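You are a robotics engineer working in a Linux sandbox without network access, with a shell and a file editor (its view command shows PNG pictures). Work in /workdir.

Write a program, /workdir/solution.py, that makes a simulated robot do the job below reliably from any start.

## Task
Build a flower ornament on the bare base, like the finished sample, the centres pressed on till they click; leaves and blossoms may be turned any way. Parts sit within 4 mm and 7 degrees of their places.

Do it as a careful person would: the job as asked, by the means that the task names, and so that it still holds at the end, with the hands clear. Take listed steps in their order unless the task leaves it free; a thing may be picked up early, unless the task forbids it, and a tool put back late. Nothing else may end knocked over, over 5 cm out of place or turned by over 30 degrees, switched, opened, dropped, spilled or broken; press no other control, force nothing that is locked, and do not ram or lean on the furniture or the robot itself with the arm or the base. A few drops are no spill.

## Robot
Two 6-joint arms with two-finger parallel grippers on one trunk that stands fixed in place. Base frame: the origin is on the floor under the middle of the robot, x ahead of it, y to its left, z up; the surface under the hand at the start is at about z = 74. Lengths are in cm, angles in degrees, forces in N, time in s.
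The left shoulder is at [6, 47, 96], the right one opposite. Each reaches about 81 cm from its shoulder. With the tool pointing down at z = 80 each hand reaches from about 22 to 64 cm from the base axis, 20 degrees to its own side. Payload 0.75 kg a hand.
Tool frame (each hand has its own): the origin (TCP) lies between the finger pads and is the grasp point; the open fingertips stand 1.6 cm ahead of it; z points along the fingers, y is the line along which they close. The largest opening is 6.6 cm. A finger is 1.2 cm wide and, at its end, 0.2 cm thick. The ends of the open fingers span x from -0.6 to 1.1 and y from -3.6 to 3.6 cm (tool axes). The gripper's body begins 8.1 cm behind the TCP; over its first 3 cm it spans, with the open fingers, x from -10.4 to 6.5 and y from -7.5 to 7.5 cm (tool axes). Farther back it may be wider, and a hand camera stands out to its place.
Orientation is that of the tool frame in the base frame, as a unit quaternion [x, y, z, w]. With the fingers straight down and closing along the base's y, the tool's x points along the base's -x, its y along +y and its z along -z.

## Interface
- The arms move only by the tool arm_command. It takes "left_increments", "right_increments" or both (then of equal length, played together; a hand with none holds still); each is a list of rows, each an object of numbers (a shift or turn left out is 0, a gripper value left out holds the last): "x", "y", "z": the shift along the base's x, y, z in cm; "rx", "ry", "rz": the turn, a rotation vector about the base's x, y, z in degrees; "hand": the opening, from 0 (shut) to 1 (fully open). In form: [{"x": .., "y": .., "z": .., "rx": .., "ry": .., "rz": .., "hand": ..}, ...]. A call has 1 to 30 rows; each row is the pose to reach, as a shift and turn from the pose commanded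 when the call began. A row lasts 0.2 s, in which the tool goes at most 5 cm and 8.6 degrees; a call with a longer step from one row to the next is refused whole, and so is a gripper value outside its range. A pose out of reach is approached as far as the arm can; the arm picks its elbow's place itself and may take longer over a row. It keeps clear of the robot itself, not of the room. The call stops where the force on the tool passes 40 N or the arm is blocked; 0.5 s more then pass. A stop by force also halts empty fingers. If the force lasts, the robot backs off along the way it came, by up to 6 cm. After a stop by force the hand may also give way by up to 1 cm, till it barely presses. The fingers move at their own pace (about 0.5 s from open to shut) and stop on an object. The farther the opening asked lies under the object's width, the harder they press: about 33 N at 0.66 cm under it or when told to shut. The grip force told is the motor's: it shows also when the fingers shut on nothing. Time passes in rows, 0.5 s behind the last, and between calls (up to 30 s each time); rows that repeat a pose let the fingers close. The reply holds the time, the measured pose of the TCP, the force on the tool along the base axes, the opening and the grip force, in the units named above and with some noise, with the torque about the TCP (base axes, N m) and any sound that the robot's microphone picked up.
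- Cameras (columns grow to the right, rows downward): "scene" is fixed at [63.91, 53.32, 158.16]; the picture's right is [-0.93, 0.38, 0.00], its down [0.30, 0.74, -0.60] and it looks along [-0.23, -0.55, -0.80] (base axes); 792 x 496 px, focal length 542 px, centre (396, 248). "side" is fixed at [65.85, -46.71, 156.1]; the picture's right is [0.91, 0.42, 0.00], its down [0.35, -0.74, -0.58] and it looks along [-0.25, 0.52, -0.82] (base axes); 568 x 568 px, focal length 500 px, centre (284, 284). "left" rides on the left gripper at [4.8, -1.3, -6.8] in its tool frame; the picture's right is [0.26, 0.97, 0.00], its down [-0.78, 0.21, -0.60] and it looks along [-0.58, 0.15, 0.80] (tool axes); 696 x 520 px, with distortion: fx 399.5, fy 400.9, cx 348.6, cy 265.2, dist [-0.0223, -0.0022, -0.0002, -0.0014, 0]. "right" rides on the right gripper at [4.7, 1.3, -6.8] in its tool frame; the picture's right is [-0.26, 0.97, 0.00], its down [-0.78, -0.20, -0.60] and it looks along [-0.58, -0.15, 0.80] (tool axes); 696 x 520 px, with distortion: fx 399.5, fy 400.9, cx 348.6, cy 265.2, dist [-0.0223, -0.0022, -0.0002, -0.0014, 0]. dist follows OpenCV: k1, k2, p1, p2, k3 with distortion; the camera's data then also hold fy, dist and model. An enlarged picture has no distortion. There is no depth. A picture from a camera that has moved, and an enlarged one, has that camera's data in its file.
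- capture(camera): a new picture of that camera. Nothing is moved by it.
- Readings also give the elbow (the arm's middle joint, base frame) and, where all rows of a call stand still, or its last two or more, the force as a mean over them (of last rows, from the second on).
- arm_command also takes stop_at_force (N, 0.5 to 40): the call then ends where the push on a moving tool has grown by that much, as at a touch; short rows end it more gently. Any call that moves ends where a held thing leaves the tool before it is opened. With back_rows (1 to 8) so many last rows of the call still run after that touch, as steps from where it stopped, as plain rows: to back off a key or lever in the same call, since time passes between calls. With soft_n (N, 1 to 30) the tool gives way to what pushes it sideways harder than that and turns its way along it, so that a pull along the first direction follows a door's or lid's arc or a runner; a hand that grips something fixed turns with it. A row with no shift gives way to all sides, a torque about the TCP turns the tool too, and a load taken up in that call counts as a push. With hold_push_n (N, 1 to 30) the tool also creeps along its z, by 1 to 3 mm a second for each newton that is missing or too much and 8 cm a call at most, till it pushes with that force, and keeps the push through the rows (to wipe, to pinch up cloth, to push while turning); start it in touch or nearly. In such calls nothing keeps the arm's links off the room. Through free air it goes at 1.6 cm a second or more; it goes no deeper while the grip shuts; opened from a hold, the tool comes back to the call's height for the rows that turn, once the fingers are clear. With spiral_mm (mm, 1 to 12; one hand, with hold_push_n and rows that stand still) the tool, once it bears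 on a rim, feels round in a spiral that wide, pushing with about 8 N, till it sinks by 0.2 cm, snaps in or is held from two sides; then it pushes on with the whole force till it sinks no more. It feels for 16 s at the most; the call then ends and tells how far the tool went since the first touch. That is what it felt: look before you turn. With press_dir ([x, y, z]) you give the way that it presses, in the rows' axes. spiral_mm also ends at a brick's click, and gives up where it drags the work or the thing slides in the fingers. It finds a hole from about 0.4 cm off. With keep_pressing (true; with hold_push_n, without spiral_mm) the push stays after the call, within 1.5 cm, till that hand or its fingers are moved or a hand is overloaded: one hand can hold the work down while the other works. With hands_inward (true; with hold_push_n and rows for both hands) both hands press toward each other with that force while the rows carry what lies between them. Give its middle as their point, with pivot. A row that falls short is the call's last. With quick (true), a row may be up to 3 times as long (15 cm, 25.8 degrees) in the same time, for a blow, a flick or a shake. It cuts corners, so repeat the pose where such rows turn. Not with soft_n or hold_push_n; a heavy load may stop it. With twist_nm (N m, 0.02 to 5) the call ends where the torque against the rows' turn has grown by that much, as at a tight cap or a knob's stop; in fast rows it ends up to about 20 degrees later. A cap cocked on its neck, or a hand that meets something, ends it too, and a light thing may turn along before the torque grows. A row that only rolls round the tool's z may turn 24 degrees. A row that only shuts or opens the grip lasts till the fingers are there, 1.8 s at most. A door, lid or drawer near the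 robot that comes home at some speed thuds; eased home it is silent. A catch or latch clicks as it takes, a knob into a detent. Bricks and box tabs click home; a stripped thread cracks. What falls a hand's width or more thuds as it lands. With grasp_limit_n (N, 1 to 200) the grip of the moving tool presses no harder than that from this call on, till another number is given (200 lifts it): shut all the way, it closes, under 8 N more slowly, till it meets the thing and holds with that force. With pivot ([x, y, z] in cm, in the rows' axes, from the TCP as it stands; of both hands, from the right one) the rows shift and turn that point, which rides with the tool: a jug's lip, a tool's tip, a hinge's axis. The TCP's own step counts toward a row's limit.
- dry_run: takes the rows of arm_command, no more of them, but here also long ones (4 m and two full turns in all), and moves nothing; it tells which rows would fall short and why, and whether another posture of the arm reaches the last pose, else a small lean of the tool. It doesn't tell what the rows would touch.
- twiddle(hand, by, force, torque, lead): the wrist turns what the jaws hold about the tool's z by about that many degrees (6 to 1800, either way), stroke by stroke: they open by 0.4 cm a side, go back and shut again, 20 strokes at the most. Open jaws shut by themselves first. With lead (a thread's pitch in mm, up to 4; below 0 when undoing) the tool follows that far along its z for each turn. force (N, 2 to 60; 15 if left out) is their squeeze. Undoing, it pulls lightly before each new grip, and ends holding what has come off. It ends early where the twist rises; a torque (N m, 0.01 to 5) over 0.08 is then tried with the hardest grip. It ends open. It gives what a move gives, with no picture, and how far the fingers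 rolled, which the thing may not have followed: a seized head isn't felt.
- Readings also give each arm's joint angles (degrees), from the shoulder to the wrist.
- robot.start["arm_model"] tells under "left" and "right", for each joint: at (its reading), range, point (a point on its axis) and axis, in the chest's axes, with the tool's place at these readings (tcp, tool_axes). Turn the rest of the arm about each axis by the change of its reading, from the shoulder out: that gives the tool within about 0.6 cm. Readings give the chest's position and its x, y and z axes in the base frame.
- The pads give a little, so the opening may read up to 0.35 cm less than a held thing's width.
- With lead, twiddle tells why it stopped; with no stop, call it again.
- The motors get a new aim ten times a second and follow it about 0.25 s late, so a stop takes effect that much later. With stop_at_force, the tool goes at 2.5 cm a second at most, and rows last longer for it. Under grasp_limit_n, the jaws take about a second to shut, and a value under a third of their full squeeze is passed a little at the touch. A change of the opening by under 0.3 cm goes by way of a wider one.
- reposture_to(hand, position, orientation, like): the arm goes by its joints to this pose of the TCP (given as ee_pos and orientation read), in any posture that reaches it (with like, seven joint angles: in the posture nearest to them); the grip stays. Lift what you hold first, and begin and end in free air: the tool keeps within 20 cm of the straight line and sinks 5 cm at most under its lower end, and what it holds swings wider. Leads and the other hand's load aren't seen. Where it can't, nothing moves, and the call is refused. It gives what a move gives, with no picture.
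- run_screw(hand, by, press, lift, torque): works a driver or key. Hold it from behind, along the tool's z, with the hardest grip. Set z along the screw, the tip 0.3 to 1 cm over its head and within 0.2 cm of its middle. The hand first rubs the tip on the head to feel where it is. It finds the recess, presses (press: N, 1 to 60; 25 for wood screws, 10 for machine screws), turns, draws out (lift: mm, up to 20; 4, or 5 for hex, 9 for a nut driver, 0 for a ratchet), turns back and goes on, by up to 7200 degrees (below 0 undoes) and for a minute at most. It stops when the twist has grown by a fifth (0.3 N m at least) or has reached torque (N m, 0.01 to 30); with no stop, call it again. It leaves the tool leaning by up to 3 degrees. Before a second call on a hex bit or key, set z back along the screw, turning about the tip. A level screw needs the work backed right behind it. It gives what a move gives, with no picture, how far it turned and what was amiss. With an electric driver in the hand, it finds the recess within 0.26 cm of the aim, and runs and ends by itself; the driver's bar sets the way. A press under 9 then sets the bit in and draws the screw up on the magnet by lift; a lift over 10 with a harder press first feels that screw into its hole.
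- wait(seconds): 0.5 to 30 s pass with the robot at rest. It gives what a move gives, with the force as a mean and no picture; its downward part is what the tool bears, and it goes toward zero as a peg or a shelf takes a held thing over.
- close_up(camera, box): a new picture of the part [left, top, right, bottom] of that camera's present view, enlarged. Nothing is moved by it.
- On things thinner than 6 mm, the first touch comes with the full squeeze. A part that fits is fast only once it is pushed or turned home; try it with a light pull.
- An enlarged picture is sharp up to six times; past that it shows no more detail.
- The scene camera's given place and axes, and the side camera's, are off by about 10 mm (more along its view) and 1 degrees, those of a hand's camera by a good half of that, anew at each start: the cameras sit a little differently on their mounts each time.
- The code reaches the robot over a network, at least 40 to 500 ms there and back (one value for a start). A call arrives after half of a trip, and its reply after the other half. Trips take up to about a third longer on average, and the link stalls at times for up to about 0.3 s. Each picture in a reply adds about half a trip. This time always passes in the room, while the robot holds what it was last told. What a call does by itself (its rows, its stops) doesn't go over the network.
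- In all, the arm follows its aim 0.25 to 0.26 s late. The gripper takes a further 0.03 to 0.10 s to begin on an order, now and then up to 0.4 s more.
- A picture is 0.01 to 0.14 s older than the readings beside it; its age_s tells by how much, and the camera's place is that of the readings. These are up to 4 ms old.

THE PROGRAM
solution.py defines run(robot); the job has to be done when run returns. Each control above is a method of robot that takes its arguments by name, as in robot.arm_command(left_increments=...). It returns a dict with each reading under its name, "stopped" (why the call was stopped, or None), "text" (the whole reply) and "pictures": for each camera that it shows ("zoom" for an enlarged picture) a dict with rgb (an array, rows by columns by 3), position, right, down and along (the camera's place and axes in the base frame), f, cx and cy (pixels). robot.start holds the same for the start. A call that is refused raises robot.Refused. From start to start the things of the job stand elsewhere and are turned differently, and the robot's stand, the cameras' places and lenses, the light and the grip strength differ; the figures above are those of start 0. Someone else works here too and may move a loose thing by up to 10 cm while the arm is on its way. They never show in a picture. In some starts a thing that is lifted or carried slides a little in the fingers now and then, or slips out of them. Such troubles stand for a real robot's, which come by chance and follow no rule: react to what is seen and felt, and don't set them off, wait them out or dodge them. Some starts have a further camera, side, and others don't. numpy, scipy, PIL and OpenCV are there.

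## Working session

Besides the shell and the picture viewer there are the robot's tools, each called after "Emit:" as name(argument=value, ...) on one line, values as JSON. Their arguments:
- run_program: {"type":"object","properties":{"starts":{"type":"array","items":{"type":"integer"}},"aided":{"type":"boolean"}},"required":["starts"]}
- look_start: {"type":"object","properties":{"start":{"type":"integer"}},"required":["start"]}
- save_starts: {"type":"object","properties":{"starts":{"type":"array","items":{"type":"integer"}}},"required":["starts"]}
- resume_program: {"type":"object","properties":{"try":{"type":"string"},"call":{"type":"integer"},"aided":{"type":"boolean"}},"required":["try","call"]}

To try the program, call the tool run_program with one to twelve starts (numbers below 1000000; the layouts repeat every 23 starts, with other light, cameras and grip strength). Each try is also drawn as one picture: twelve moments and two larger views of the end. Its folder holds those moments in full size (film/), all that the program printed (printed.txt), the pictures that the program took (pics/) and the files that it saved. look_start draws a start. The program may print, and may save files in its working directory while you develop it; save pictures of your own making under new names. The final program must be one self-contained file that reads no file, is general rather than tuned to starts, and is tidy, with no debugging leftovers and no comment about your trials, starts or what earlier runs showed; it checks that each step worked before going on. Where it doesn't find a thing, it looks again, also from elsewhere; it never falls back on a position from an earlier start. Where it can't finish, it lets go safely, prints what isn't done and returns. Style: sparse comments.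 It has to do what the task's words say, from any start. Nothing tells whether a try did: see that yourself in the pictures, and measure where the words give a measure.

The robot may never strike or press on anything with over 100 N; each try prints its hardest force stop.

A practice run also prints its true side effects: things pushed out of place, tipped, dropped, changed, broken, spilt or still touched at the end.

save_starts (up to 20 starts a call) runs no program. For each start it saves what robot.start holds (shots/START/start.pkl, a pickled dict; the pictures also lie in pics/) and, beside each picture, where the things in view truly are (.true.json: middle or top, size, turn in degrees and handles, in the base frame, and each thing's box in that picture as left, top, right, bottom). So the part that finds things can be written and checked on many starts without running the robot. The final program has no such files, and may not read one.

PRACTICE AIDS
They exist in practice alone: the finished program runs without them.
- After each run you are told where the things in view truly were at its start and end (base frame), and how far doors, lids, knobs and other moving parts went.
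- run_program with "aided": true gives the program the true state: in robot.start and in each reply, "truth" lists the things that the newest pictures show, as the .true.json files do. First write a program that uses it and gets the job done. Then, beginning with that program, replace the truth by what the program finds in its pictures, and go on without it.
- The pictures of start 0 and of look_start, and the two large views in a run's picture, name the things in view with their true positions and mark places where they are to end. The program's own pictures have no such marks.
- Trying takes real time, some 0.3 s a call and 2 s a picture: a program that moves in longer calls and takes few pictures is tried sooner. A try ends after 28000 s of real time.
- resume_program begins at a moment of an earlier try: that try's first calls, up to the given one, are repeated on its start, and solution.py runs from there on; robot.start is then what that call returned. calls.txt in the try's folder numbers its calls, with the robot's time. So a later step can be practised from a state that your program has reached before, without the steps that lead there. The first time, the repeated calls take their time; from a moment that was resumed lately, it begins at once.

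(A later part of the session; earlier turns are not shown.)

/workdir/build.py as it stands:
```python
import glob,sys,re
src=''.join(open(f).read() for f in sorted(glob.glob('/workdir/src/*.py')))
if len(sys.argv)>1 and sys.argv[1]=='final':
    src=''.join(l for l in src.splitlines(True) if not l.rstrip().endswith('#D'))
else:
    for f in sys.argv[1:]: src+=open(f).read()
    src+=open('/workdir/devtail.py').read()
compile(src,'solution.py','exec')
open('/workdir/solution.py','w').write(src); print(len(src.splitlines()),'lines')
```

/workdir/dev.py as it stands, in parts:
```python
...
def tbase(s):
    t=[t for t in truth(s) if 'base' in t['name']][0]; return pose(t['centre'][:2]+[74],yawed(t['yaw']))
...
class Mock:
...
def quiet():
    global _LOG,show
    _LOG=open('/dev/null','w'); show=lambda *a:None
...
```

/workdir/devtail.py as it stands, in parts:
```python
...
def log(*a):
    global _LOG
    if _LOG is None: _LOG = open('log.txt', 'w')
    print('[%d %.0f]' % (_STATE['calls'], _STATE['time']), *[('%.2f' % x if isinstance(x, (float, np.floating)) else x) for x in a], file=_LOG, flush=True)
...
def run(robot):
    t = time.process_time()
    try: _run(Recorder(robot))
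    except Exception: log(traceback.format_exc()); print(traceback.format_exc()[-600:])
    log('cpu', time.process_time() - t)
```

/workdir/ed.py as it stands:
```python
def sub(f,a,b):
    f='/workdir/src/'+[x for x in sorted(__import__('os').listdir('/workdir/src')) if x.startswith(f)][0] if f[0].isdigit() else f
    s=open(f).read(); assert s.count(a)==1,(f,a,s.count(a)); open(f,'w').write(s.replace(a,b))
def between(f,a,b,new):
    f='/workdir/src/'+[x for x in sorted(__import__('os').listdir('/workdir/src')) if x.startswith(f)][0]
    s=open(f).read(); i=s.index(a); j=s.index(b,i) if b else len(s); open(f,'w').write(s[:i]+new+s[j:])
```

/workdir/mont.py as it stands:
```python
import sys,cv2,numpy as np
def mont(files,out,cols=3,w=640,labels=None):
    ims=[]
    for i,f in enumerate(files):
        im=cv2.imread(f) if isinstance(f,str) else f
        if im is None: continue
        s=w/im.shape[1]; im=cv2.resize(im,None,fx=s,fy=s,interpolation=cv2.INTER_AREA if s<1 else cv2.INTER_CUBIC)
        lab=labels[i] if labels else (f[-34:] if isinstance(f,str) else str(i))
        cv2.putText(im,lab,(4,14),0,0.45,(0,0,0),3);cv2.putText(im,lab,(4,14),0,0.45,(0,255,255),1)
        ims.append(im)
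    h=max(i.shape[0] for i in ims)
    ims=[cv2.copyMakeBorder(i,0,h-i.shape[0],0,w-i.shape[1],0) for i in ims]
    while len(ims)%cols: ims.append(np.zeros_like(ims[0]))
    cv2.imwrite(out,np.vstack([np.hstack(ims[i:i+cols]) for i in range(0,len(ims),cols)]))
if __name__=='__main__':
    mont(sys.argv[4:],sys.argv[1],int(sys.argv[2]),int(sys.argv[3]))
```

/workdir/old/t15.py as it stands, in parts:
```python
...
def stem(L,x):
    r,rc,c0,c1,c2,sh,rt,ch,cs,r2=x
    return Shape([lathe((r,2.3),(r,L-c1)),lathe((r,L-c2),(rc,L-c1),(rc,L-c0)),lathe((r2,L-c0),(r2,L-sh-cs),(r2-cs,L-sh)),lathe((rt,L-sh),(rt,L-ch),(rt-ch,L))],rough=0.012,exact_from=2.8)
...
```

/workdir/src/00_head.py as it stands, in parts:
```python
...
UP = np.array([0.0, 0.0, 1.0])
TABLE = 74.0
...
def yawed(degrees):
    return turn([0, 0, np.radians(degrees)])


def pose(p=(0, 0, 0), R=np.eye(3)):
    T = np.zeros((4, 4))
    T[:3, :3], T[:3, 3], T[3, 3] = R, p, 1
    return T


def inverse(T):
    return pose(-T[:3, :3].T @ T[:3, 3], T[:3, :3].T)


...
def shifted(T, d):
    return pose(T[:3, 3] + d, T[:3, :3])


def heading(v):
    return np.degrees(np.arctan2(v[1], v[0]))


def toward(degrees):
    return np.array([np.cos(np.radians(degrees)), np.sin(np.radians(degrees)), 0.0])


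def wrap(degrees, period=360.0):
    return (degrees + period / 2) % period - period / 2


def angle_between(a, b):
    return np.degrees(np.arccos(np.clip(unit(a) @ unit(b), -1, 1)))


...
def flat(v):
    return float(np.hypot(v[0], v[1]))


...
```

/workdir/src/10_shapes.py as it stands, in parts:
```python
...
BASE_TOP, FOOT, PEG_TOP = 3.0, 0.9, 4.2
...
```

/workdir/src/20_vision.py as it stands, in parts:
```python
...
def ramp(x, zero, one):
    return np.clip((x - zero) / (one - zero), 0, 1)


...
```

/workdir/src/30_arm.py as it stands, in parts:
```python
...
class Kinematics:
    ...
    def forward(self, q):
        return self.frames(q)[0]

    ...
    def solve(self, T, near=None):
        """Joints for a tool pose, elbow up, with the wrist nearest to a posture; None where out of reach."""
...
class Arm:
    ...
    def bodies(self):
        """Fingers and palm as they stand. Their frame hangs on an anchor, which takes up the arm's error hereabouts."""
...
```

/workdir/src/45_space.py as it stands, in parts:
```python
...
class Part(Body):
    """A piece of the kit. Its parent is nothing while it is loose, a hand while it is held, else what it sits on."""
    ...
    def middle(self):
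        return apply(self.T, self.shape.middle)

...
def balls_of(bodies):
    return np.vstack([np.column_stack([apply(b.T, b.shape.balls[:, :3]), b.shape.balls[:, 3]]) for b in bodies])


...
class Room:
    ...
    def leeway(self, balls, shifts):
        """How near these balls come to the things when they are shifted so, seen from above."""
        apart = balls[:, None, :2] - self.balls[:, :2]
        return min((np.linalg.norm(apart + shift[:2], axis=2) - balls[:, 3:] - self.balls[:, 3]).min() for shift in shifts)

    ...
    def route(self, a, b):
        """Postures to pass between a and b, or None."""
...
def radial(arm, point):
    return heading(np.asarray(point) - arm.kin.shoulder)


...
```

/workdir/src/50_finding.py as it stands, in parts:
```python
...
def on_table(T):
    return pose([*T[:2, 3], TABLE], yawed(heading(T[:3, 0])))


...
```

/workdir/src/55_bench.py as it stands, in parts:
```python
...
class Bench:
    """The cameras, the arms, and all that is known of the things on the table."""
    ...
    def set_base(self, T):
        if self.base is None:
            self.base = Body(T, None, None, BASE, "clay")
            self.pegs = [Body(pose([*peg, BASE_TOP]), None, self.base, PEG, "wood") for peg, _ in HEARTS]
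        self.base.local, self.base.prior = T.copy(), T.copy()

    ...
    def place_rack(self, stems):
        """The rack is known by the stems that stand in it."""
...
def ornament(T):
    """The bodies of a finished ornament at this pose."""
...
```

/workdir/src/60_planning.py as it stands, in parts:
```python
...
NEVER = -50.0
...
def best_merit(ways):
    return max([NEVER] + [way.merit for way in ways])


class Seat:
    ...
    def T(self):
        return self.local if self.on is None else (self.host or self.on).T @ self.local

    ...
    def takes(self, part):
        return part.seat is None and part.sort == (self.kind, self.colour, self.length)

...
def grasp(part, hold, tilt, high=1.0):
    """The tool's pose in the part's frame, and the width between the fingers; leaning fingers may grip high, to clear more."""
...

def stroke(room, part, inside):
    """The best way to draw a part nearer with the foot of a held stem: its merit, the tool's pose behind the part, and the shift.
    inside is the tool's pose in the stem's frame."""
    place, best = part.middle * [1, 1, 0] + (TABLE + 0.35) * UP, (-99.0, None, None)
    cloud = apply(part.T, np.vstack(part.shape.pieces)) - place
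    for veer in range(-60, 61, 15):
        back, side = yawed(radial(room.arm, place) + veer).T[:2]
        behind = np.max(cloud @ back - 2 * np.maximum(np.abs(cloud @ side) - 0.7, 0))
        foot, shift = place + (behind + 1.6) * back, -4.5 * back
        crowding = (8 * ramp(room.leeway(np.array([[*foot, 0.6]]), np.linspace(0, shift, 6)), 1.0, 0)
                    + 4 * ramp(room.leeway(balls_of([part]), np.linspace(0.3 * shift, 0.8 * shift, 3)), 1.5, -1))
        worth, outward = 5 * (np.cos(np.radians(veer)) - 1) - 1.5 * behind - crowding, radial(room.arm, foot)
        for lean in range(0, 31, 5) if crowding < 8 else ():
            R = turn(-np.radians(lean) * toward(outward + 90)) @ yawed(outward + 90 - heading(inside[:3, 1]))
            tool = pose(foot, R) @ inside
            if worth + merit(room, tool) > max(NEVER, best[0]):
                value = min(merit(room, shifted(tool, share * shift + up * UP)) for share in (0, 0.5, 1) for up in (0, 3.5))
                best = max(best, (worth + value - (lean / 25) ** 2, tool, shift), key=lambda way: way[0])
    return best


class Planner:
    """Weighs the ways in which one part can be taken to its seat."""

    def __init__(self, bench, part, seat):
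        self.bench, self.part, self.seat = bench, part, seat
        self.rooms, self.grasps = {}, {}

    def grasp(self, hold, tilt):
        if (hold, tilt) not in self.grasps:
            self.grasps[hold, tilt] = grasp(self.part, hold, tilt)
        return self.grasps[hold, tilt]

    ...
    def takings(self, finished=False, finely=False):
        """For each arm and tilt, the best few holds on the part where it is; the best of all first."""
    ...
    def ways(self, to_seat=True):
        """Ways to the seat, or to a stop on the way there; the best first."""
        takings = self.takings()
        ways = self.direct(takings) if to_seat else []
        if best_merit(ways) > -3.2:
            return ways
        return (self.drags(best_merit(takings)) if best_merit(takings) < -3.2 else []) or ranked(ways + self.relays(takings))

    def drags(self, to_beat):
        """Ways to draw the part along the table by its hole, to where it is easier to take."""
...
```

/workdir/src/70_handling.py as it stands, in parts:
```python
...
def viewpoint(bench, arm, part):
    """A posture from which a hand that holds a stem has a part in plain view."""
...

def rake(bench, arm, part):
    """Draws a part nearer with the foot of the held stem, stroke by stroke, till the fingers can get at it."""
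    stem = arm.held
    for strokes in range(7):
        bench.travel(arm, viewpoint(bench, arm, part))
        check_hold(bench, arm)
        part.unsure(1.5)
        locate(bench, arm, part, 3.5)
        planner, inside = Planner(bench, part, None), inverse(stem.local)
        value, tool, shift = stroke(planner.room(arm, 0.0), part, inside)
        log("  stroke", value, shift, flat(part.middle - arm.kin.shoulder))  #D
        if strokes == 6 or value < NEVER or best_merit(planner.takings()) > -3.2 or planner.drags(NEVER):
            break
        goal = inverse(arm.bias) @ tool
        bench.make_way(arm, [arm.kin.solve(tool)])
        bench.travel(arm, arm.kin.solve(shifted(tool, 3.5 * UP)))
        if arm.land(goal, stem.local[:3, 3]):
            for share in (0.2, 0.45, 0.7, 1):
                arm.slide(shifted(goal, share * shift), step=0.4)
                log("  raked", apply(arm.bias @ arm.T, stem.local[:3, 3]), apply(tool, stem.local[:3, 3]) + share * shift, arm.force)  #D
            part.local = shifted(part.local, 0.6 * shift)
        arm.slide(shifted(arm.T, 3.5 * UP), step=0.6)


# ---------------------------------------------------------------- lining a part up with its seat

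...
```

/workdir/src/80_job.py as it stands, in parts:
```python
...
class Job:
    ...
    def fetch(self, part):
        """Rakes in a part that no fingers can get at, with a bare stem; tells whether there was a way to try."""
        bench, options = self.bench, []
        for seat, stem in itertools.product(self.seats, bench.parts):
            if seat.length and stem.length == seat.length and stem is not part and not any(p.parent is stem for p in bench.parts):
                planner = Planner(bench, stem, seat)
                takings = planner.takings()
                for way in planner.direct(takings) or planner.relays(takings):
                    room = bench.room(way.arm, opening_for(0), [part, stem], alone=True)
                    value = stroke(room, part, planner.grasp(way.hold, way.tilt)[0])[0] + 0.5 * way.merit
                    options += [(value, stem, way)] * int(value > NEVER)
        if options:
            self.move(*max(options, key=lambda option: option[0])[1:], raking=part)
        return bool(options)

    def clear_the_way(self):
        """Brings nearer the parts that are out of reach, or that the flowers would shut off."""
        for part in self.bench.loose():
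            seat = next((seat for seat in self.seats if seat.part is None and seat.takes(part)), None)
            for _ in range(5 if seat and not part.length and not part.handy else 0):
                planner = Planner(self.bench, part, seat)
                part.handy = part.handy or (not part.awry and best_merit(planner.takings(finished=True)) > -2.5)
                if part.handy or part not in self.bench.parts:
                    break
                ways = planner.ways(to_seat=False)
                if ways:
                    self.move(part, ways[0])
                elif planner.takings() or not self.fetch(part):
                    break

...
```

```bash
cd /workdir && cat > x12.py <<'E'
from ed import *
sub('60','''+ 4 * ramp(room.leeway(balls_of([part]), np.linspace(0.3 * shift, 0.8 * shift, 3)), 1.5, -1))''','''+ 8 * ramp(room.leeway(balls_of([part]), np.linspace(0.3 * shift, 0.8 * shift, 3)), 1.5, -0.3) ** 2)''')
sub('80','''        bench, options = self.bench, []
        for seat, stem in''','''        bench, options = self.bench, []
        if Planner(bench, part, None).takings():
            return False
        for seat, stem in''')
sub('80','elif planner.takings() or not self.fetch(part):','elif not self.fetch(part):')
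E
python3 x12.py; cat > t80.py <<'E'
# planning of far parts on benches rebuilt from logs
from dev import *
import dev,re,time
LOGS={}
for f in sorted(glob.glob('runs/0[23]*/log.txt')):
    if f[5:8]>='025': LOGS[int(f.split('start')[1].split('/')[0])%23]=f
v=lambda s:np.array([float(x) for x in s.split()])
def bench_of(k):
    quiet(); b=Bench(Mock(k)); b.set_base(tbase(k)); t=open(LOGS[k]).read()
    S=[(float(m[2])*min(80,float(m[3])),v(m[0]),float(m[1])) for m in re.findall(r'slab \w+ \[(.*?)\] (\S+) (\S+) (\S+) (\S+)',t) if float(m[4])>=0.3]
    if S: s=max(S,key=lambda s:s[0]); b.sample=ornament(on_table(pose(s[1],yawed(s[2]))))
    for a,kind,p,y,sc in re.findall(r'\] part the (\S+) (?:cm )?(\w+) \[(.*?)\] (\S+) (\S+)',t):
        P=Part(kind,'green' if kind=='stem' else a,float(a) if kind=='stem' else None,pose([*v(p),TABLE+FOOT*(kind=='stem')],yawed(float(y)))); P.score=1; b.parts.append(P)
    b.place_rack([p for p in b.parts if p.length])
    return b
class Caught(Exception): pass
if __name__=='__main__':
  rng=np.random.default_rng(int(sys.argv[1]))
  for k in range(int(sys.argv[2]),int(sys.argv[3])):
    for kind in ('centre','leaf'):
        b=bench_of(k); j=Job(b)
        far=lambda p:min(flat(p-a.kin.shoulder) for a in b.arms)
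        part=max((p for p in b.parts if p.kind==kind),key=lambda p:far(p.middle)); T0=part.T
        room=b.room(b.arms[0],1,[part],alone=True)
        for n in range(400):
            part.local=pose(T0[:3,3]+rng.uniform(3,10)*toward(rng.uniform(0,360)),yawed(rng.uniform(0,360)))
            if 74.5<far(part.middle)<79 and room.leeway(balls_of([part]),[0*UP])>1.5: break
        else: continue
        t=time.time(); seat=next(s for s in j.seats if s.takes(part)); ways=Planner(b,part,seat).ways()
        print(k,kind,part.middle[:2].round(1),'far %.1f'%far(part.middle),'sample',b.sample[0].T[:2,3].round() if b.sample else None,end=' ')
        if ways: print(type(ways[0]).__name__,'%.1f'%ways[0].merit,'%.0fs'%(time.time()-t)); continue
        def move(stem,way,raking=None):
            inside=grasp(stem,way.hold,way.tilt)[0]; val,tool,shift=stroke(b.room(way.arm,1.4,[part,stem],alone=True),part,inside)
            print('RAKE',stem.length,way.arm.hand,'tilt',way.tilt,'m %.1f stroke %.1f'%(way.merit,val),'lean %.0f'%angle_between((tool@inverse(inside))[:3,2],UP),'veer %.0f'%wrap(heading(-shift)-radial(way.arm,part.middle)),end=' ')
            arm=way.arm; arm.held=stem; stem.local=inverse(inside); arm.bodies()
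            try:
                q=viewpoint(b,arm,part); c=arm.kin.forward(q)@arm.mount; d=part.middle-c[:3,3]; print('view %.0f cm rise %.0f side %.0f'%(np.linalg.norm(d),angle_between(d,UP)-90,wrap(heading(d)-radial(arm,part.middle))),end=' ')
                r=b.room(arm,1.2,alone=True).route(q,arm.kin.solve(shifted(tool,3.5*UP))); print('route',None if r is None else len(r),end=' ')
            except Failed as e: print(e,end=' ')
        j.move=move
        if not j.fetch(part):
            print('from base:',end=' ')
            for s in j.seats:
                if s.length:
                    st=next(p for p in b.parts if p.length==s.length); st.parent,st.local=b.base,s.local
            if not j.fetch(part): print('NONE',end=' ')
        print('%.0fs'%(time.time()-t),flush=True)
E
(python3 t80.py 1 0 12 > a.txt 2>&1 &) ; python3 t80.py 1 12 23 > b.txt 2>&1; sleep 20; cat a.txt b.txt
```

```text
0 centre [66.2  0.2] far 76.3 sample [84. -8.] RAKE 15.6 right tilt 82 m -1.5 stroke -1.7 lean 10 veer 0 view 28 cm rise 30 side 30 route 1 4s
0 leaf [69.3  5. ] far 76.0 sample [84. -8.] RAKE 15.6 left tilt 38 m -0.1 stroke -3.7 lean 15 veer 0 view 33 cm rise 40 side -30 route 0 4s
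1 centre [73.8 15.8] far 74.7 sample [82. 16.] RAKE 15.6 left tilt 27 m -0.1 stroke -4.0 lean 20 veer -45 view 33 cm rise 40 side -30 route 0 3s
1 leaf [69.9  6.4] far 75.8 sample [82. 16.] RAKE 15.6 left tilt 72 m -0.7 stroke -2.8 lean 15 veer -15 view 28 cm rise 40 side -15 route 2 5s
2 leaf [71.9 11.8] far 74.7 sample [75. -7.] RAKE 15.6 left tilt 82 m -1.0 stroke -2.0 lean 5 veer 0 view 24 cm rise 40 side -15 route 1 6s
4 leaf [ 74.8 -17.7] far 74.8 sample [75. 15.] RAKE 15.6 right tilt 82 m -1.1 stroke -3.2 lean 5 veer -30 view 24 cm rise 40 side 15 route 1 5s
5 leaf [69.9  8.1] far 74.8 sample [83. -5.] RAKE 15.6 left tilt 38 m -1.6 stroke -5.0 lean 15 veer -45 view 33 cm rise 40 side -30 route 0 5s
7 centre [65.8  2.1] far 74.8 sample [74.  0.] RAKE 15.6 right tilt 72 m -0.8 stroke -1.9 lean 15 veer 0 view 33 cm rise 40 side 15 route 1 4s
7 leaf [65.2  1.6] far 74.6 sample [74.  0.] RAKE 15.6 right tilt 72 m -0.8 stroke -2.1 lean 15 veer 0 view 33 cm rise 40 side 15 route 1 5s
9 centre [66.1 -0.4] far 76.0 sample [76. -5.] RAKE 15.6 right tilt 82 m -0.9 stroke -1.6 lean 10 veer 0 view 28 cm rise 40 side 15 route 1 6s
10 leaf [65.2  0.5] far 75.3 sample [74. 13.] RAKE 15.6 left tilt 72 m -0.7 stroke -2.5 lean 10 veer -15 view 28 cm rise 40 side -30 route 1 5s
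11 leaf [73.9 14.5] far 75.2 sample [77. -6.] RAKE 15.6 left tilt 82 m -1.0 stroke -2.3 lean 5 veer 15 view 24 cm rise 40 side -15 route 1 5s
12 leaf [ 70.9 -10. ] far 74.7 sample [68. 10.] RAKE 11.6 right tilt 72 m -1.4 stroke -2.0 lean 10 veer 0 view 24 cm rise 40 side 15 route 1 4s
13 leaf [71.2  9.4] far 75.3 sample [ 77. -13.] RAKE 15.6 left tilt 82 m -0.9 stroke -2.1 lean 5 veer 15 view 24 cm rise 40 side -15 route 1 5s
16 centre [68.8  0.2] far 78.3 sample [76.  9.] RAKE 15.6 right tilt 72 m -2.1 stroke -3.4 lean 15 veer 45 view 28 cm rise 40 side 15 route 1 3s
16 leaf [66.2 -0.7] far 76.0 sample [76.  9.] RAKE 15.6 left tilt 27 m -0.5 stroke -5.1 lean 25 veer -30 view 33 cm rise 40 side -30 route 0 4s
17 centre [73.6  8.8] far 77.6 sample [76.  7.] RAKE 15.6 left tilt 27 m -0.5 stroke -10.4 lean 25 veer -45 view 33 cm rise 40 side -15 route 1 4s
19 centre [65.7 -2.1] far 74.7 sample [ 80. -10.] RAKE 15.6 right tilt 82 m -0.9 stroke -2.1 lean 5 veer -30 view 24 cm rise 40 side 30 route 1 5s
20 centre [70.1  2.4] far 78.1 sample [80. -1.] RAKE 15.6 left tilt 27 m -0.1 stroke -4.1 lean 25 veer 0 view 33 cm rise 40 side -15 route 0 4s
20 leaf [69.2  0.2] far 78.6 sample [80. -1.] RAKE 15.6 left tilt 27 m -0.1 stroke -5.7 lean 25 veer -45 view 33 cm rise 40 side -15 route 0 3s
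21 leaf [70.4  1.8] far 78.6 sample [81. -0.] RAKE 15.6 right tilt 63 m -3.0 stroke -5.3 lean 25 veer -60 view 33 cm rise 40 side 0 route 1 3s
22 centre [73.3 -6.2] far 78.7 sample [83.  1.] RAKE 15.6 right tilt 72 m -0.6 stroke -2.2 lean 15 veer 0 view 33 cm rise 30 side 30 route 1 4s
22 leaf [69.7 -6.1] far 75.7 sample [83.  1.] RAKE 15.6 right tilt 82 m -0.9 stroke -2.2 lean 5 veer 15 view 28 cm rise 40 side 15 route 1 5s
```

```bash
cd /workdir && python3 - <<'E'
from ed import *
sub('80','[0] + 0.5 * way.merit','[0] + way.merit')
s=open('src/60_planning.py').read(); a=s[s.index('def stroke('):s.index('class Planner')]
a=a.replace('def stroke(','def stroke_out(').replace('radial(room.arm, place) + veer','180 + 0.5 * radial(room.arm, place) + veer')
h=open('src/70_handling.py').read(); r=h[h.index('def rake('):h.index('# ---------------------------------------------------------------- lining')]
r=r.replace('def rake(','def rake_out(').replace('best_merit(planner.takings()) > -3.2 or planner.drags(NEVER)','min(flat(part.middle - a.kin.shoulder) for a in bench.arms) > 76.3')
open('e63.py','w').write('\n\n'+a+r+'''
_build = Job.build
def build(self):
    global stroke, rake
    b = self.bench
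    far = lambda p: min(flat(p.middle - a.kin.shoulder) for a in b.arms)
    if not hasattr(self, "pushed"):
        self.pushed = True
        keep, tk = (stroke, rake), Planner.takings
        stroke, rake = stroke_out, rake_out
        for part in sorted((p for p in b.parts if not p.length), key=lambda p: -far(p) - 9 * (p.kind == "centre"))[:3]:
            Planner.takings = lambda s, *a, **k: [] if s.part is part else tk(s, *a, **k)
            log("EXPERIMENT push", part, part.middle, far(part))
            try:
                if self.fetch(part): break
            except Failed as e:
                log("EXPERIMENT failed", e); break
        (stroke, rake), Planner.takings = keep, tk
        log("EXPERIMENT over", part.middle, far(part))
    _build(self)
Job.build = build
''')
E
python3 build.py e63.py; cat > t81.py <<'E'
from t80 import *
for k in range(23):
    b=bench_of(k); far=lambda p:min(flat(p.middle-a.kin.shoulder) for a in b.arms)
    print(k,'base',b.base.T[:2,3].round(),'sample',b.sample[0].T[:2,3].round(),[(p.kind,p.middle[:2].round().tolist(),round(far(p),1)) for p in sorted((p for p in b.parts if not p.length), key=lambda p: -far(p) - 9 * (p.kind == "centre"))[:2]])
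E
python3 t81.py; grep -h "MOVE the .* stem" runs/0[23]*/log.txt | sed 's/.*) //; s/ to.*//' | sort -n | uniq -c | tr '\n' ';'
```

```text
2809 lines
0 base [51. -0.] sample [84. -8.] [('centre', [61.0, -8.0], 67.2), ('centre', [60.0, 19.0], 60.9)]
1 base [52.  7.] sample [82. 16.] [('centre', [68.0, 23.0], 66.4), ('leaf', [64.0, 9.0], 68.9)]
2 base [45. -6.] sample [75. -7.] [('leaf', [66.0, 15.0], 67.5), ('leaf', [58.0, -6.0], 66.5)]
3 base [56. -5.] sample [77.  3.] [('blossom', [68.0, -25.0], 66.1), ('centre', [54.0, 18.0], 56.0)]
4 base [50. -0.] sample [75. 15.] [('blossom', [66.0, -8.0], 71.8), ('leaf', [69.0, -23.0], 66.9)]
5 base [51. -9.] sample [83. -5.] [('centre', [60.0, 15.0], 62.9), ('heart', [64.0, -6.0], 70.8)]
6 base [46. -6.] sample [71. -3.] [('centre', [57.0, 2.0], 67.8), ('centre', [56.0, 8.0], 63.3)]
7 base [ 53. -12.] sample [74.  0.] [('centre', [64.0, 11.0], 67.9), ('centre', [57.0, 6.0], 65.6)]
8 base [46. -6.] sample [72.  4.] [('blossom', [58.0, -1.0], 69.2), ('centre', [60.0, 21.0], 60.2)]
9 base [48. -5.] sample [76. -5.] [('centre', [59.0, 1.0], 70.2), ('centre', [55.0, 20.0], 55.8)]
10 base [48.  5.] sample [74. 13.] [('leaf', [62.0, 5.0], 69.8), ('centre', [63.0, 31.0], 59.1)]
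11 base [57. -6.] sample [77. -6.] [('centre', [64.0, 20.0], 64.1), ('leaf', [69.0, 12.0], 72.4)]
12 base [46.  4.] sample [68. 10.] [('centre', [55.0, 13.0], 59.5), ('leaf', [62.0, -13.0], 65.6)]
13 base [ 51. -11.] sample [ 77. -13.] [('centre', [55.0, 6.0], 63.6), ('centre', [59.0, 14.0], 62.3)]
14 base [44.  5.] sample [75. 12.] [('centre', [57.0, 14.0], 60.5), ('heart', [57.0, -1.0], 68.5)]
15 base [47.  6.] sample [77. 10.] [('centre', [59.0, 20.0], 59.1), ('blossom', [59.0, -6.0], 67.0)]
16 base [51. -0.] sample [76.  9.] [('centre', [62.0, -2.0], 72.1), ('centre', [62.0, 18.0], 63.2)]
17 base [51. -1.] sample [76.  7.] [('centre', [66.0, 12.0], 69.6), ('heart', [61.0, 7.0], 68.3)]
18 base [46. -6.] sample [70.  8.] [('leaf', [58.0, 1.0], 69.1), ('blossom', [66.0, -16.0], 67.3)]
19 base [ 51. -13.] sample [ 80. -10.] [('centre', [62.0, 2.0], 72.2), ('centre', [62.0, -6.0], 69.7)]
20 base [50.  1.] sample [80. -1.] [('centre', [63.0, 3.0], 72.4), ('leaf', [67.0, -7.0], 72.7)]
21 base [51. -0.] sample [81. -0.] [('heart', [63.0, -2.0], 72.2), ('centre', [62.0, 25.0], 60.2)]
22 base [ 51. -10.] sample [83.  1.] [('centre', [65.0, -4.0], 72.5), ('centre', [57.0, 9.0], 63.3)]
      4 10;     59 19;    408 26;     39 27;    186 32;     77 37;    118 38;      1 40;     60 42;     50 47;     31 48;     43 55;     17 63;      2 68;      5 72;     13 82;
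```

```bash
cd /workdir && sed -i 's/- 9 \* (p.kind == "centre")/- 3 * (p.kind == "centre")/' e63.py && cat > e64.py <<'E'


_fill = Job.fill
def fill(self, seat):
    if seat.kind == "blossom": raise KeyError("short experiment")
    return _fill(self, seat)
Job.fill = fill
E
python3 build.py e63.py e64.py
```

```text
2816 lines
```

Emit:
run_program(starts=[22,21,4,11])

```text
start 22: the program ran to its end; ended at 709 s after 377 calls; force stops 0; side effects: none; picture: runs/034_start22/film.png
truly, at the start (base frame, cm): bare clay base middle [51.3, -10.5, 76.2], turned -90.0 degrees; short stem middle [28.1, 9.6, 80.7], turned -84.0 degrees; clay leaf pair middle [34.2, -27.0, 74.5], turned 10.0 degrees; pink clay blossom middle [30.1, -0.2, 74.5], turned -100.0 degrees; tallest stem middle [38.9, 10.7, 82.7], turned -84.0 degrees; clay leaf pair middle [34.5, -11.4, 74.5], turned 29.0 degrees; blue clay blossom middle [30.5, -19.6, 74.5], turned -21.0 degrees; shortest stem middle [33.5, 10.2, 79.7], turned -84.0 degrees; clay leaf pair middle [64.3, -11.7, 74.5], turned -26.0 degrees; white clay blossom middle [60.8, -34.2, 74.5], turned -162.0 degrees; tall stem middle [44.3, 11.3, 81.7], turned -84.0 degrees; clay leaf pair middle [37.1, -35.3, 74.5], turned 159.0 degrees; purple clay blossom middle [49.6, -31.1, 74.5], turned 29.0 degrees; red heart bead middle [67.0, -21.6, 74.6], turned 28.0 degrees; orange heart bead middle [40.2, -20.3, 74.6], turned 15.0 degrees; flower centre middle [64.3, -4.7, 74.7], turned -38.0 degrees
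truly, at the end (base frame, cm): bare clay base middle [51.3, -10.5, 76.2], turned -90.0 degrees; short stem middle [28.0, 9.4, 80.7], turned -84.0 degrees; clay leaf pair middle [53.6, -14.0, 80.2], turned -171.0 degrees; pink clay blossom middle [30.1, -0.2, 74.5], turned -100.0 degrees; tallest stem middle [54.0, -7.0, 82.8], turned -110.0 degrees; clay leaf pair middle [40.5, -8.6, 74.5], turned 37.0 degrees; blue clay blossom middle [30.5, -19.6, 74.5], turned -21.0 degrees; shortest stem middle [53.6, -14.0, 79.8], turned -160.0 degrees; clay leaf pair middle [39.6, -17.0, 74.5], turned 150.0 degrees; white clay blossom middle [60.8, -34.2, 74.5], turned -162.0 degrees; tall stem middle [44.1, 11.1, 81.7], turned -84.0 degrees; clay leaf pair middle [37.1, -35.3, 74.5], turned 159.0 degrees; purple clay blossom middle [49.6, -31.1, 74.5], turned 29.0 degrees; red heart bead middle [48.9, -3.5, 77.8], turned -90.0 degrees; orange heart bead middle [48.9, -17.5, 77.8], turned -89.0 degrees; flower centre middle [37.5, 2.1, 74.7], turned 41.0 degrees
Trying again: the fingers did not get round the red heart.
Trying again: the orange heart lies otherwise than planned.
Trying again: the green leaf is not where it was taken to be.
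robot))
         ~~~~^^^^^^^^^^^^^^^^^
  File "solution.py", line 2694, in run
    attempt(robot, job.build)
    ~~~~~~~^^^^^^^^^^^^^^^^^^
  File "solution.py", line 2681, in attempt
    step(*arguments)
    ~~~~^^^^^^^^^^^^
  File "solution.py", line 2766, in build
    _build(self)
    ~~~~~~^^^^^^
  File "solution.py", line 2670, in build
    if not self.fill(seat):
           ~~~~~~~~~^^^^^^
  File "solution.py", line 2772, in fill
    if seat.kind == "blossom": raise KeyError("short experiment")
                               ^^^^^^^^^^^^^^^^^^^^^^^^^^^^^^^^^^
KeyError: 'short experiment'

start 21: the program ran to its end; ended at 645 s after 325 calls; force stops 0; side effects: none; picture: runs/034_start21/film.png
truly, at the start (base frame, cm): bare clay base middle [51.3, -0.5, 76.2], turned -90.0 degrees; short stem middle [38.1, 18.6, 80.7], turned -89.0 degrees; clay leaf pair middle [63.4, 7.9, 74.5], turned 126.0 degrees; pink clay blossom middle [31.7, 5.4, 74.5], turned 148.0 degrees; tallest stem middle [48.9, 18.7, 82.7], turned -89.0 degrees; clay leaf pair middle [37.8, -19.6, 74.5], turned -1.0 degrees; blue clay blossom middle [36.0, 26.1, 74.5], turned -18.0 degrees; shortest stem middle [43.5, 18.6, 79.7], turned -89.0 degrees; clay leaf pair middle [27.5, -6.4, 74.5], turned 158.0 degrees; white clay blossom middle [57.7, -20.6, 74.5], turned 34.0 degrees; tall stem middle [54.3, 18.8, 81.7], turned -89.0 degrees; clay leaf pair middle [65.0, -11.2, 74.5], turned -72.0 degrees; purple clay blossom middle [45.1, -26.9, 74.5], turned -157.0 degrees; red heart bead middle [63.1, -2.3, 74.6], turned 104.0 degrees; orange heart bead middle [36.8, -4.6, 74.6], turned 51.0 degrees; flower centre middle [23.3, 19.4, 74.7], turned -111.0 degrees
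truly, at the end (base frame, cm): bare clay base middle [51.3, -0.5, 76.2], turned -90.0 degrees; short stem middle [38.2, 18.4, 80.7], turned -90.0 degrees; clay leaf pair middle [24.4, 0.5, 74.5], turned -15.0 degrees; pink clay blossom middle [31.7, 5.4, 74.5], turned 148.0 degrees; tallest stem middle [54.0, 3.0, 82.8], turned -127.0 degrees; clay leaf pair middle [37.8, -19.6, 74.5], turned -1.0 degrees; blue clay blossom middle [36.0, 26.1, 74.5], turned -18.0 degrees; shortest stem middle [53.6, -4.0, 79.8], turned 170.0 degrees; clay leaf pair middle [27.5, -6.4, 74.5], turned 158.0 degrees; white clay blossom middle [57.7, -20.6, 74.5], turned 34.0 degrees; tall stem middle [54.4, 18.5, 81.7], turned -90.0 degrees; clay leaf pair middle [53.6, -4.0, 80.2], turned -147.0 degrees; purple clay blossom middle [45.1, -26.9, 74.5], turned -157.0 degrees; red heart bead middle [48.9, 6.5, 77.8], turned -91.0 degrees; orange heart bead middle [48.9, -7.5, 77.8], turned -89.0 degrees; flower centre middle [23.3, 19.4, 74.7], turned -111.0 degrees
robot))
         ~~~~^^^^^^^^^^^^^^^^^
  File "solution.py", line 2694, in run
    attempt(robot, job.build)
    ~~~~~~~^^^^^^^^^^^^^^^^^^
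  File "solution.py", line 2681, in attempt
    step(*arguments)
    ~~~~^^^^^^^^^^^^
  File "solution.py", line 2766, in build
    _build(self)
    ~~~~~~^^^^^^
  File "solution.py", line 2670, in build
    if not self.fill(seat):
           ~~~~~~~~~^^^^^^
  File "solution.py", line 2772, in fill
    if seat.kind == "blossom": raise KeyError("short experiment")
                               ^^^^^^^^^^^^^^^^^^^^^^^^^^^^^^^^^^
KeyError: 'short experiment'

start 4: the program ran to its end; ended at 624 s after 313 calls; force stops 0; side effects: none; picture: runs/034_start4/film.png
truly, at the start (base frame, cm): bare clay base middle [50.5, -0.2, 76.2], turned -89.0 degrees; short stem middle [35.4, 18.8, 80.7], turned -93.0 degrees; clay leaf pair middle [35.6, 12.2, 74.5], turned 4.0 degrees; pink clay blossom middle [47.6, 25.7, 74.5], turned 89.0 degrees; tallest stem middle [46.2, 18.2, 82.7], turned -93.0 degrees; clay leaf pair middle [54.1, -24.8, 74.5], turned -124.0 degrees; blue clay blossom middle [36.4, -14.3, 74.5], turned -171.0 degrees; shortest stem middle [40.8, 18.5, 79.7], turned -93.0 degrees; clay leaf pair middle [37.9, -2.5, 74.5], turned 158.0 degrees; white clay blossom middle [65.8, -7.2, 74.5], turned 8.0 degrees; tall stem middle [51.6, 17.9, 81.7], turned -93.0 degrees; clay leaf pair middle [68.7, -22.8, 74.5], turned -3.0 degrees; purple clay blossom middle [46.4, -25.4, 74.5], turned -2.0 degrees; red heart bead middle [27.7, -13.2, 74.6], turned -127.0 degrees; orange heart bead middle [27.6, -3.2, 74.6], turned -172.0 degrees; flower centre middle [57.8, 22.3, 74.7], turned -102.0 degrees
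truly, at the end (base frame, cm): bare clay base middle [50.5, -0.2, 76.2], turned -89.0 degrees; short stem middle [35.4, 18.7, 80.7], turned -93.0 degrees; clay leaf pair middle [35.6, 12.2, 74.5], turned 4.0 degrees; pink clay blossom middle [47.6, 25.7, 74.5], turned 89.0 degrees; tallest stem middle [53.2, 3.4, 82.8], turned -53.0 degrees; clay leaf pair middle [54.1, -24.8, 74.5], turned -124.0 degrees; blue clay blossom middle [36.4, -14.3, 74.5], turned -171.0 degrees; shortest stem middle [52.9, -3.6, 79.8], turned 167.0 degrees; clay leaf pair middle [52.9, -3.7, 80.2], turned -141.0 degrees; white clay blossom middle [38.9, 4.8, 74.5], turned 1.0 degrees; tall stem middle [51.6, 17.9, 81.7], turned -93.0 degrees; clay leaf pair middle [68.7, -22.8, 74.5], turned -3.0 degrees; purple clay blossom middle [46.4, -25.4, 74.5], turned -2.0 degrees; red heart bead middle [47.9, 6.8, 77.8], turned -89.0 degrees; orange heart bead middle [48.2, -7.3, 77.8], turned -89.0 degrees; flower centre middle [57.8, 22.3, 74.7], turned -102.0 degrees
Trying again: the 15.6 cm stem is not where it was taken to be.
Trying again: the 15.6 cm stem is not where it was taken to be.
Trying again: the white blossom lies otherwise than planned.
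robot))
         ~~~~^^^^^^^^^^^^^^^^^
  File "solution.py", line 2694, in run
    attempt(robot, job.build)
    ~~~~~~~^^^^^^^^^^^^^^^^^^
  File "solution.py", line 2681, in attempt
    step(*arguments)
    ~~~~^^^^^^^^^^^^
  File "solution.py", line 2766, in build
    _build(self)
    ~~~~~~^^^^^^
  File "solution.py", line 2670, in build
    if not self.fill(seat):
           ~~~~~~~~~^^^^^^
  File "solution.py", line 2772, in fill
    if seat.kind == "blossom": raise KeyError("short experiment")
                               ^^^^^^^^^^^^^^^^^^^^^^^^^^^^^^^^^^
KeyError: 'short experiment'

start 11: the program ran to its end; ended at 551 s after 304 calls; force stops 0; side effects: none; picture: runs/034_start11/film.png
truly, at the start (base frame, cm): bare clay base middle [56.7, -6.4, 76.2], turned -87.0 degrees; short stem middle [37.1, 16.5, 80.7], turned -96.0 degrees; clay leaf pair middle [68.7, 12.5, 74.5], turned -104.0 degrees; pink clay blossom middle [36.7, 3.4, 74.5], turned -85.0 degrees; tallest stem middle [47.9, 15.5, 82.7], turned -96.0 degrees; clay leaf pair middle [45.8, 0.7, 74.5], turned 8.0 degrees; blue clay blossom middle [33.5, -5.1, 74.5], turned -57.0 degrees; shortest stem middle [42.5, 16.0, 79.7], turned -96.0 degrees; clay leaf pair middle [42.4, -4.9, 74.5], turned -2.0 degrees; white clay blossom middle [44.8, -11.7, 74.5], turned 137.0 degrees; tall stem middle [53.3, 14.9, 81.7], turned -96.0 degrees; clay leaf pair middle [35.1, -23.8, 74.5], turned 105.0 degrees; purple clay blossom middle [73.1, -26.6, 74.5], turned 12.0 degrees; red heart bead middle [56.0, -30.1, 74.6], turned 89.0 degrees; orange heart bead middle [45.9, -21.2, 74.6], turned 91.0 degrees; flower centre middle [44.7, 23.7, 74.7], turned 87.0 degrees
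truly, at the end (base frame, cm): bare clay base middle [56.6, -6.4, 76.2], turned -87.0 degrees; short stem middle [58.4, 4.2, 80.8], turned 142.0 degrees; clay leaf pair middle [68.1, 17.8, 74.5], turned -115.0 degrees; pink clay blossom middle [36.7, 3.4, 74.5], turned -85.0 degrees; tallest stem middle [59.1, -2.7, 82.8], turned -82.0 degrees; clay leaf pair middle [45.8, 0.7, 74.5], turned 8.0 degrees; blue clay blossom middle [33.5, -5.1, 74.5], turned -57.0 degrees; shortest stem middle [59.1, -9.7, 79.8], turned -76.0 degrees; clay leaf pair middle [42.4, -4.9, 74.5], turned -2.0 degrees; white clay blossom middle [44.8, -11.7, 74.5], turned 137.0 degrees; tall stem middle [53.1, 14.9, 81.7], turned -95.0 degrees; clay leaf pair middle [59.1, -9.7, 80.2], turned -148.0 degrees; purple clay blossom middle [73.1, -26.6, 74.5], turned 12.0 degrees; red heart bead middle [53.9, 0.5, 77.8], turned -87.0 degrees; orange heart bead middle [54.6, -13.5, 77.8], turned -87.0 degrees; flower centre middle [44.7, 23.7, 74.7], turned 87.0 degrees
robot))
         ~~~~^^^^^^^^^^^^^^^^^
  File "solution.py", line 2694, in run
    attempt(robot, job.build)
    ~~~~~~~^^^^^^^^^^^^^^^^^^
  File "solution.py", line 2681, in attempt
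    step(*arguments)
    ~~~~^^^^^^^^^^^^
  File "solution.py", line 2766, in build
    _build(self)
    ~~~~~~^^^^^^
  File "solution.py", line 2670, in build
    if not self.fill(seat):
           ~~~~~~~~~^^^^^^
  File "solution.py", line 2772, in fill
    if seat.kind == "blossom": raise KeyError("short experiment")
                               ^^^^^^^^^^^^^^^^^^^^^^^^^^^^^^^^^^
KeyError: 'short experiment'
```

```bash
cd /workdir; sed -i 's/print(traceback.format_exc()\[-600:\])/print(traceback.format_exc()[-120:])/' devtail.py; for s in 22 21; do echo == $s; grep -E "MOVE|FAILED|NO WAY|  !|askew|EXPER|stroke|raked" runs/034_start$s/log.txt | cut -c1-150; done
```

```text
== 22
[48 61] EXPERIMENT push the yellow centre [64.14 -4.39 74.73] 72.07
[48 61] MOVE the 15.6 cm stem [39.38 10.9  74.74] -0.01 right (60, 0.0, 0.0) 38 to the 15.6 cm stem raking
[60 97]   stroke -2.06 [ 4.28  1.39 -0.  ] 72.56
[65 109]   raked [63.5  -5.18 74.48] [63.22 -4.95 74.35] [-3.9 -1.7  0.3]
[66 111]   raked [64.29 -4.51 74.47] [64.29 -4.6  74.35] [-5.  -3.8  0.7]
[67 113]   raked [65.44 -4.25 74.4 ] [65.36 -4.25 74.35] [-4.4 -2.6  0.9]
[68 114]   raked [66.72 -3.9  74.41] [66.65 -3.84 74.35] [-5.2 -3.4 -0.3]
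[72 119]   stroke -4.15 [ 2.05  4.01 -0.  ] 75.77
[76 128]   raked [67.03 -4.45 74.7 ] [66.75 -4.2  74.35] [-3.  -2.6 -0.6]
[77 130]   raked [67.2  -3.23 74.4 ] [67.26 -3.19 74.35] [-5.2 -3.1  0.5]
[78 132]   raked [67.73 -2.18 74.42] [67.78 -2.19 74.35] [-4.2 -2.2  1. ]
[79 134]   raked [68.33 -1.19 74.27] [68.39 -0.99 74.35] [-3.8 -3.7  0.5]
[83 139]   stroke -9.98 [ 3.38 -2.97 -0.  ] 78.27
[102 164] EXPERIMENT over [68.29  0.41 74.71] 77.78
[102 164] MOVE the red heart [ 67.32 -21.23  73.97] -3.08 right (42, np.float64(-0.39), -0.0) 37 to [ 24. -13.  74.] 
[112 188] FAILED the fingers did not get round the red heart
[112 188] MOVE the red heart [ 67.53 -21.27  74.01] -3.32 right (-42, np.float64(0.39), -0.0) 37 to [24. -6. 74.] 
[128 222] MOVE the red heart [23.99 -5.92 74.  ] -0.66 left (42, np.float64(-0.39), -0.0) 32 to the red heart 
[155 270] MOVE the orange heart [ 40.73 -19.9   74.  ] -0.39 right (-138, np.float64(0.39), -0.0) 19 to the orange heart 
[158 280] FAILED the orange heart lies otherwise than planned
[158 280] MOVE the orange heart [ 40.95 -19.85  74.01] -0.51 right (-90, np.float64(-0.64), -0.0) 10 to the orange heart 
[188 330] MOVE drag the green leaf [ 64.66 -11.25  74.  ] -0.84 right 70.09 36 [ 0.17 -7.   -0.  ]
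[200 363] MOVE the green leaf [ 64.39 -18.23  74.01] -2.45 right (14, 0.0, -0.15) 32 to [ 40. -17.  74.] 
[216 402] MOVE the 15.6 cm stem [54.53 -6.76 74.9 ] -0.51 right (72, 0.0, 0.0) 72 to the 15.6 cm stem raking
[232 438]   stroke -2.63 [-1.74 -4.15 -0.  ] 78.29
[236 450]   raked [68.76  2.21 73.85] [68.9   1.97 74.35] [ 5.   3.7 -2.2]
[237 451]   raked [68.43  0.78 74.09] [68.47  0.93 74.35] [ 4.2  2.9 -3. ]
[238 453]   raked [67.96 -0.07 74.38] [68.04 -0.11 74.35] [ 3.8  4.5 -1.9]
[239 454]   raked [67.55 -1.32 74.25] [67.51 -1.35 74.35] [ 3.7  2.6 -2.7]
[243 461]   stroke -1.77 [-3.66 -2.62 -0.  ] 76.09
[247 472]   raked [69.16 -1.74 73.95] [69.24 -1.78 74.35] [ 4.1  2.8 -2.3]
[248 475]   raked [68.35 -2.42 74.35] [68.32 -2.44 74.35] [ 2.7  2.  -3. ]
[249 476]   raked [67.4  -3.26 74.34] [67.41 -3.09 74.35] [ 2.9  3.1 -2.3]
[250 478]   raked [66.39 -3.76 74.36] [66.31 -3.88 74.35] [ 3.4  2.5 -2.8]
[254 485]   stroke -1.57 [-3.66 -2.62 -0.  ] 72.74
[259 499]   raked [66.39 -3.43 73.93] [66.44 -3.62 74.35] [ 4.   1.6 -1.1]
[260 501]   raked [65.38 -4.39 73.94] [65.52 -4.28 74.35] [ 3.2  2.9 -1.6]
[261 503]   raked [64.56 -4.72 74.4 ] [64.61 -4.94 74.35] [ 3.3  2.9 -2.6]
[262 505]   raked [63.48 -5.77 74.33] [63.51 -5.72 74.35] [ 3.1  2.1 -1.8]
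[266 512]   stroke -1.58 [-3.65 -2.63 -0.  ] 69.34
[285 539] MOVE the yellow centre [62.3  -6.52 74.  ] -5.76 right (72, 0.0, 0.0) 43 to [38.  2. 74.] 
[301 576] MOVE the 9.6 cm stem [33.89 10.23 74.8 ] -0.19 right (84, 0.0, 0.0) 27 to the 9.6 cm stem 
[336 630] MOVE the green leaf [ 35.03 -11.24  74.  ] -0.01 right (180, 0.0, 0.0) 26 to the leaf on the 9.6 cm stem 
[341 645] FAILED the green leaf is not where it was taken to be
[343 651] MOVE the green leaf [ 34.8  -26.79  74.01] -0.01 right (180, 0.0, 0.0) 26 to the leaf on the 9.6 cm stem 
== 21
[46 67] EXPERIMENT push the red heart [62.78 -2.17 74.56] 72.35
[46 67] MOVE the 15.6 cm stem [48.63 18.94 74.83] -0.57 left (324, 0.0, 0.0) 72 to the 15.6 cm stem raking
[60 107]   stroke -3.43 [ 4.44  0.75 -0.  ] 75.15
[64 119]   raked [60.36 -2.65 74.16] [60.47 -2.53 74.35] [-4.   1.9  1.7]
[65 120]   raked [61.46 -2.29 74.28] [61.58 -2.34 74.35] [-4.   2.7  1.6]
[66 122]   raked [62.6  -2.15 74.38] [62.69 -2.16 74.35] [-3.8  3.4  1. ]
[67 124]   raked [64.09 -1.92 74.42] [64.02 -1.93 74.35] [-3.9  2.5  1.6]
[71 130]   stroke -3.72 [ 4.49 -0.35 -0.  ] 77.02
[75 142]   raked [62.93 -1.16 74.12] [63.12 -1.12 74.35] [-3.7  2.3  0.9]
[76 143]   raked [64.25 -1.21 74.32] [64.24 -1.2  74.35] [-3.2  2.6  1.3]
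[77 145]   raked [65.41 -1.28 74.44] [65.37 -1.29 74.35] [-4.6  2.5  1.1]
[78 147]   raked [66.69 -1.35 74.26] [66.71 -1.4  74.35] [-2.9  3.   1.1]
[82 153]   stroke -4.21 [ 4.26 -1.44 -0.  ] 78.99
[105 192] EXPERIMENT over [68.77 -0.96 74.59] 77.85
[105 192] NO WAY the red heart [array([68.66, -0.97, 74.01])]
[105 192] MOVE the 15.6 cm stem [53.83  3.13 74.9 ] -1.08 right (60, 0.0, 0.0) 72 to the 15.6 cm stem raking
[119 224]   stroke -2.62 [-2.82 -3.51 -0.  ] 77.80
[126 244]   raked [69.85  0.57 73.94] [69.99  0.47 74.35] [ 5.   4.7 -2.8]
[127 246]   raked [69.36 -0.51 74.1 ] [69.29 -0.41 74.35] [ 5.5  4.3 -3.1]
[128 248]   raked [68.46 -1.22 74.46] [68.58 -1.29 74.35] [ 3.6  3.7 -3.2]
[129 250]   raked [67.86 -2.36 74.35] [67.74 -2.34 74.35] [ 4.6  2.6 -2.5]
[133 256]   stroke -2.37 [-3.65 -2.64 -0.  ] 74.30
[156 295] MOVE drag the red heart [66.1  -3.44 74.01] -6.22 right -32.28 54 [ 0.36 -3.48 -0.  ]
[166 316] MOVE the red heart [65.92 -6.59 74.02] -4.21 right (-28, np.float64(0.39), -0.8) 48 to [ 34. -12.  74.] 
[180 345] MOVE the red heart [ 33.98 -11.89  74.  ] -0.21 left (90, np.float64(0.64), -0.0) 32 to the red heart 
[208 398] MOVE the orange heart [36.36 -3.99 73.99] -0.04 right (90, np.float64(0.64), -0.0) 19 to the orange heart 
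[234 448] MOVE the green leaf [63.16  8.03 73.99] -3.21 left (14, 0.0, -0.15) 32 to [24.  1. 74.] 
[250 486] MOVE the green leaf [ 64.58 -11.13  74.03] -4.04 right (90, 0.0, -2.0) 32 to [ 30. -14.  74.] 
[268 538] MOVE the 9.6 cm stem [43.28 18.85 74.82] -0.43 left (84, 0.0, 0.0) 47 to the 9.6 cm stem 
[297 590] MOVE the green leaf [ 30.04 -13.97  74.  ] -0.11 right (180, 0.0, 0.0) 32 to the leaf on the 9.6 cm stem 
```

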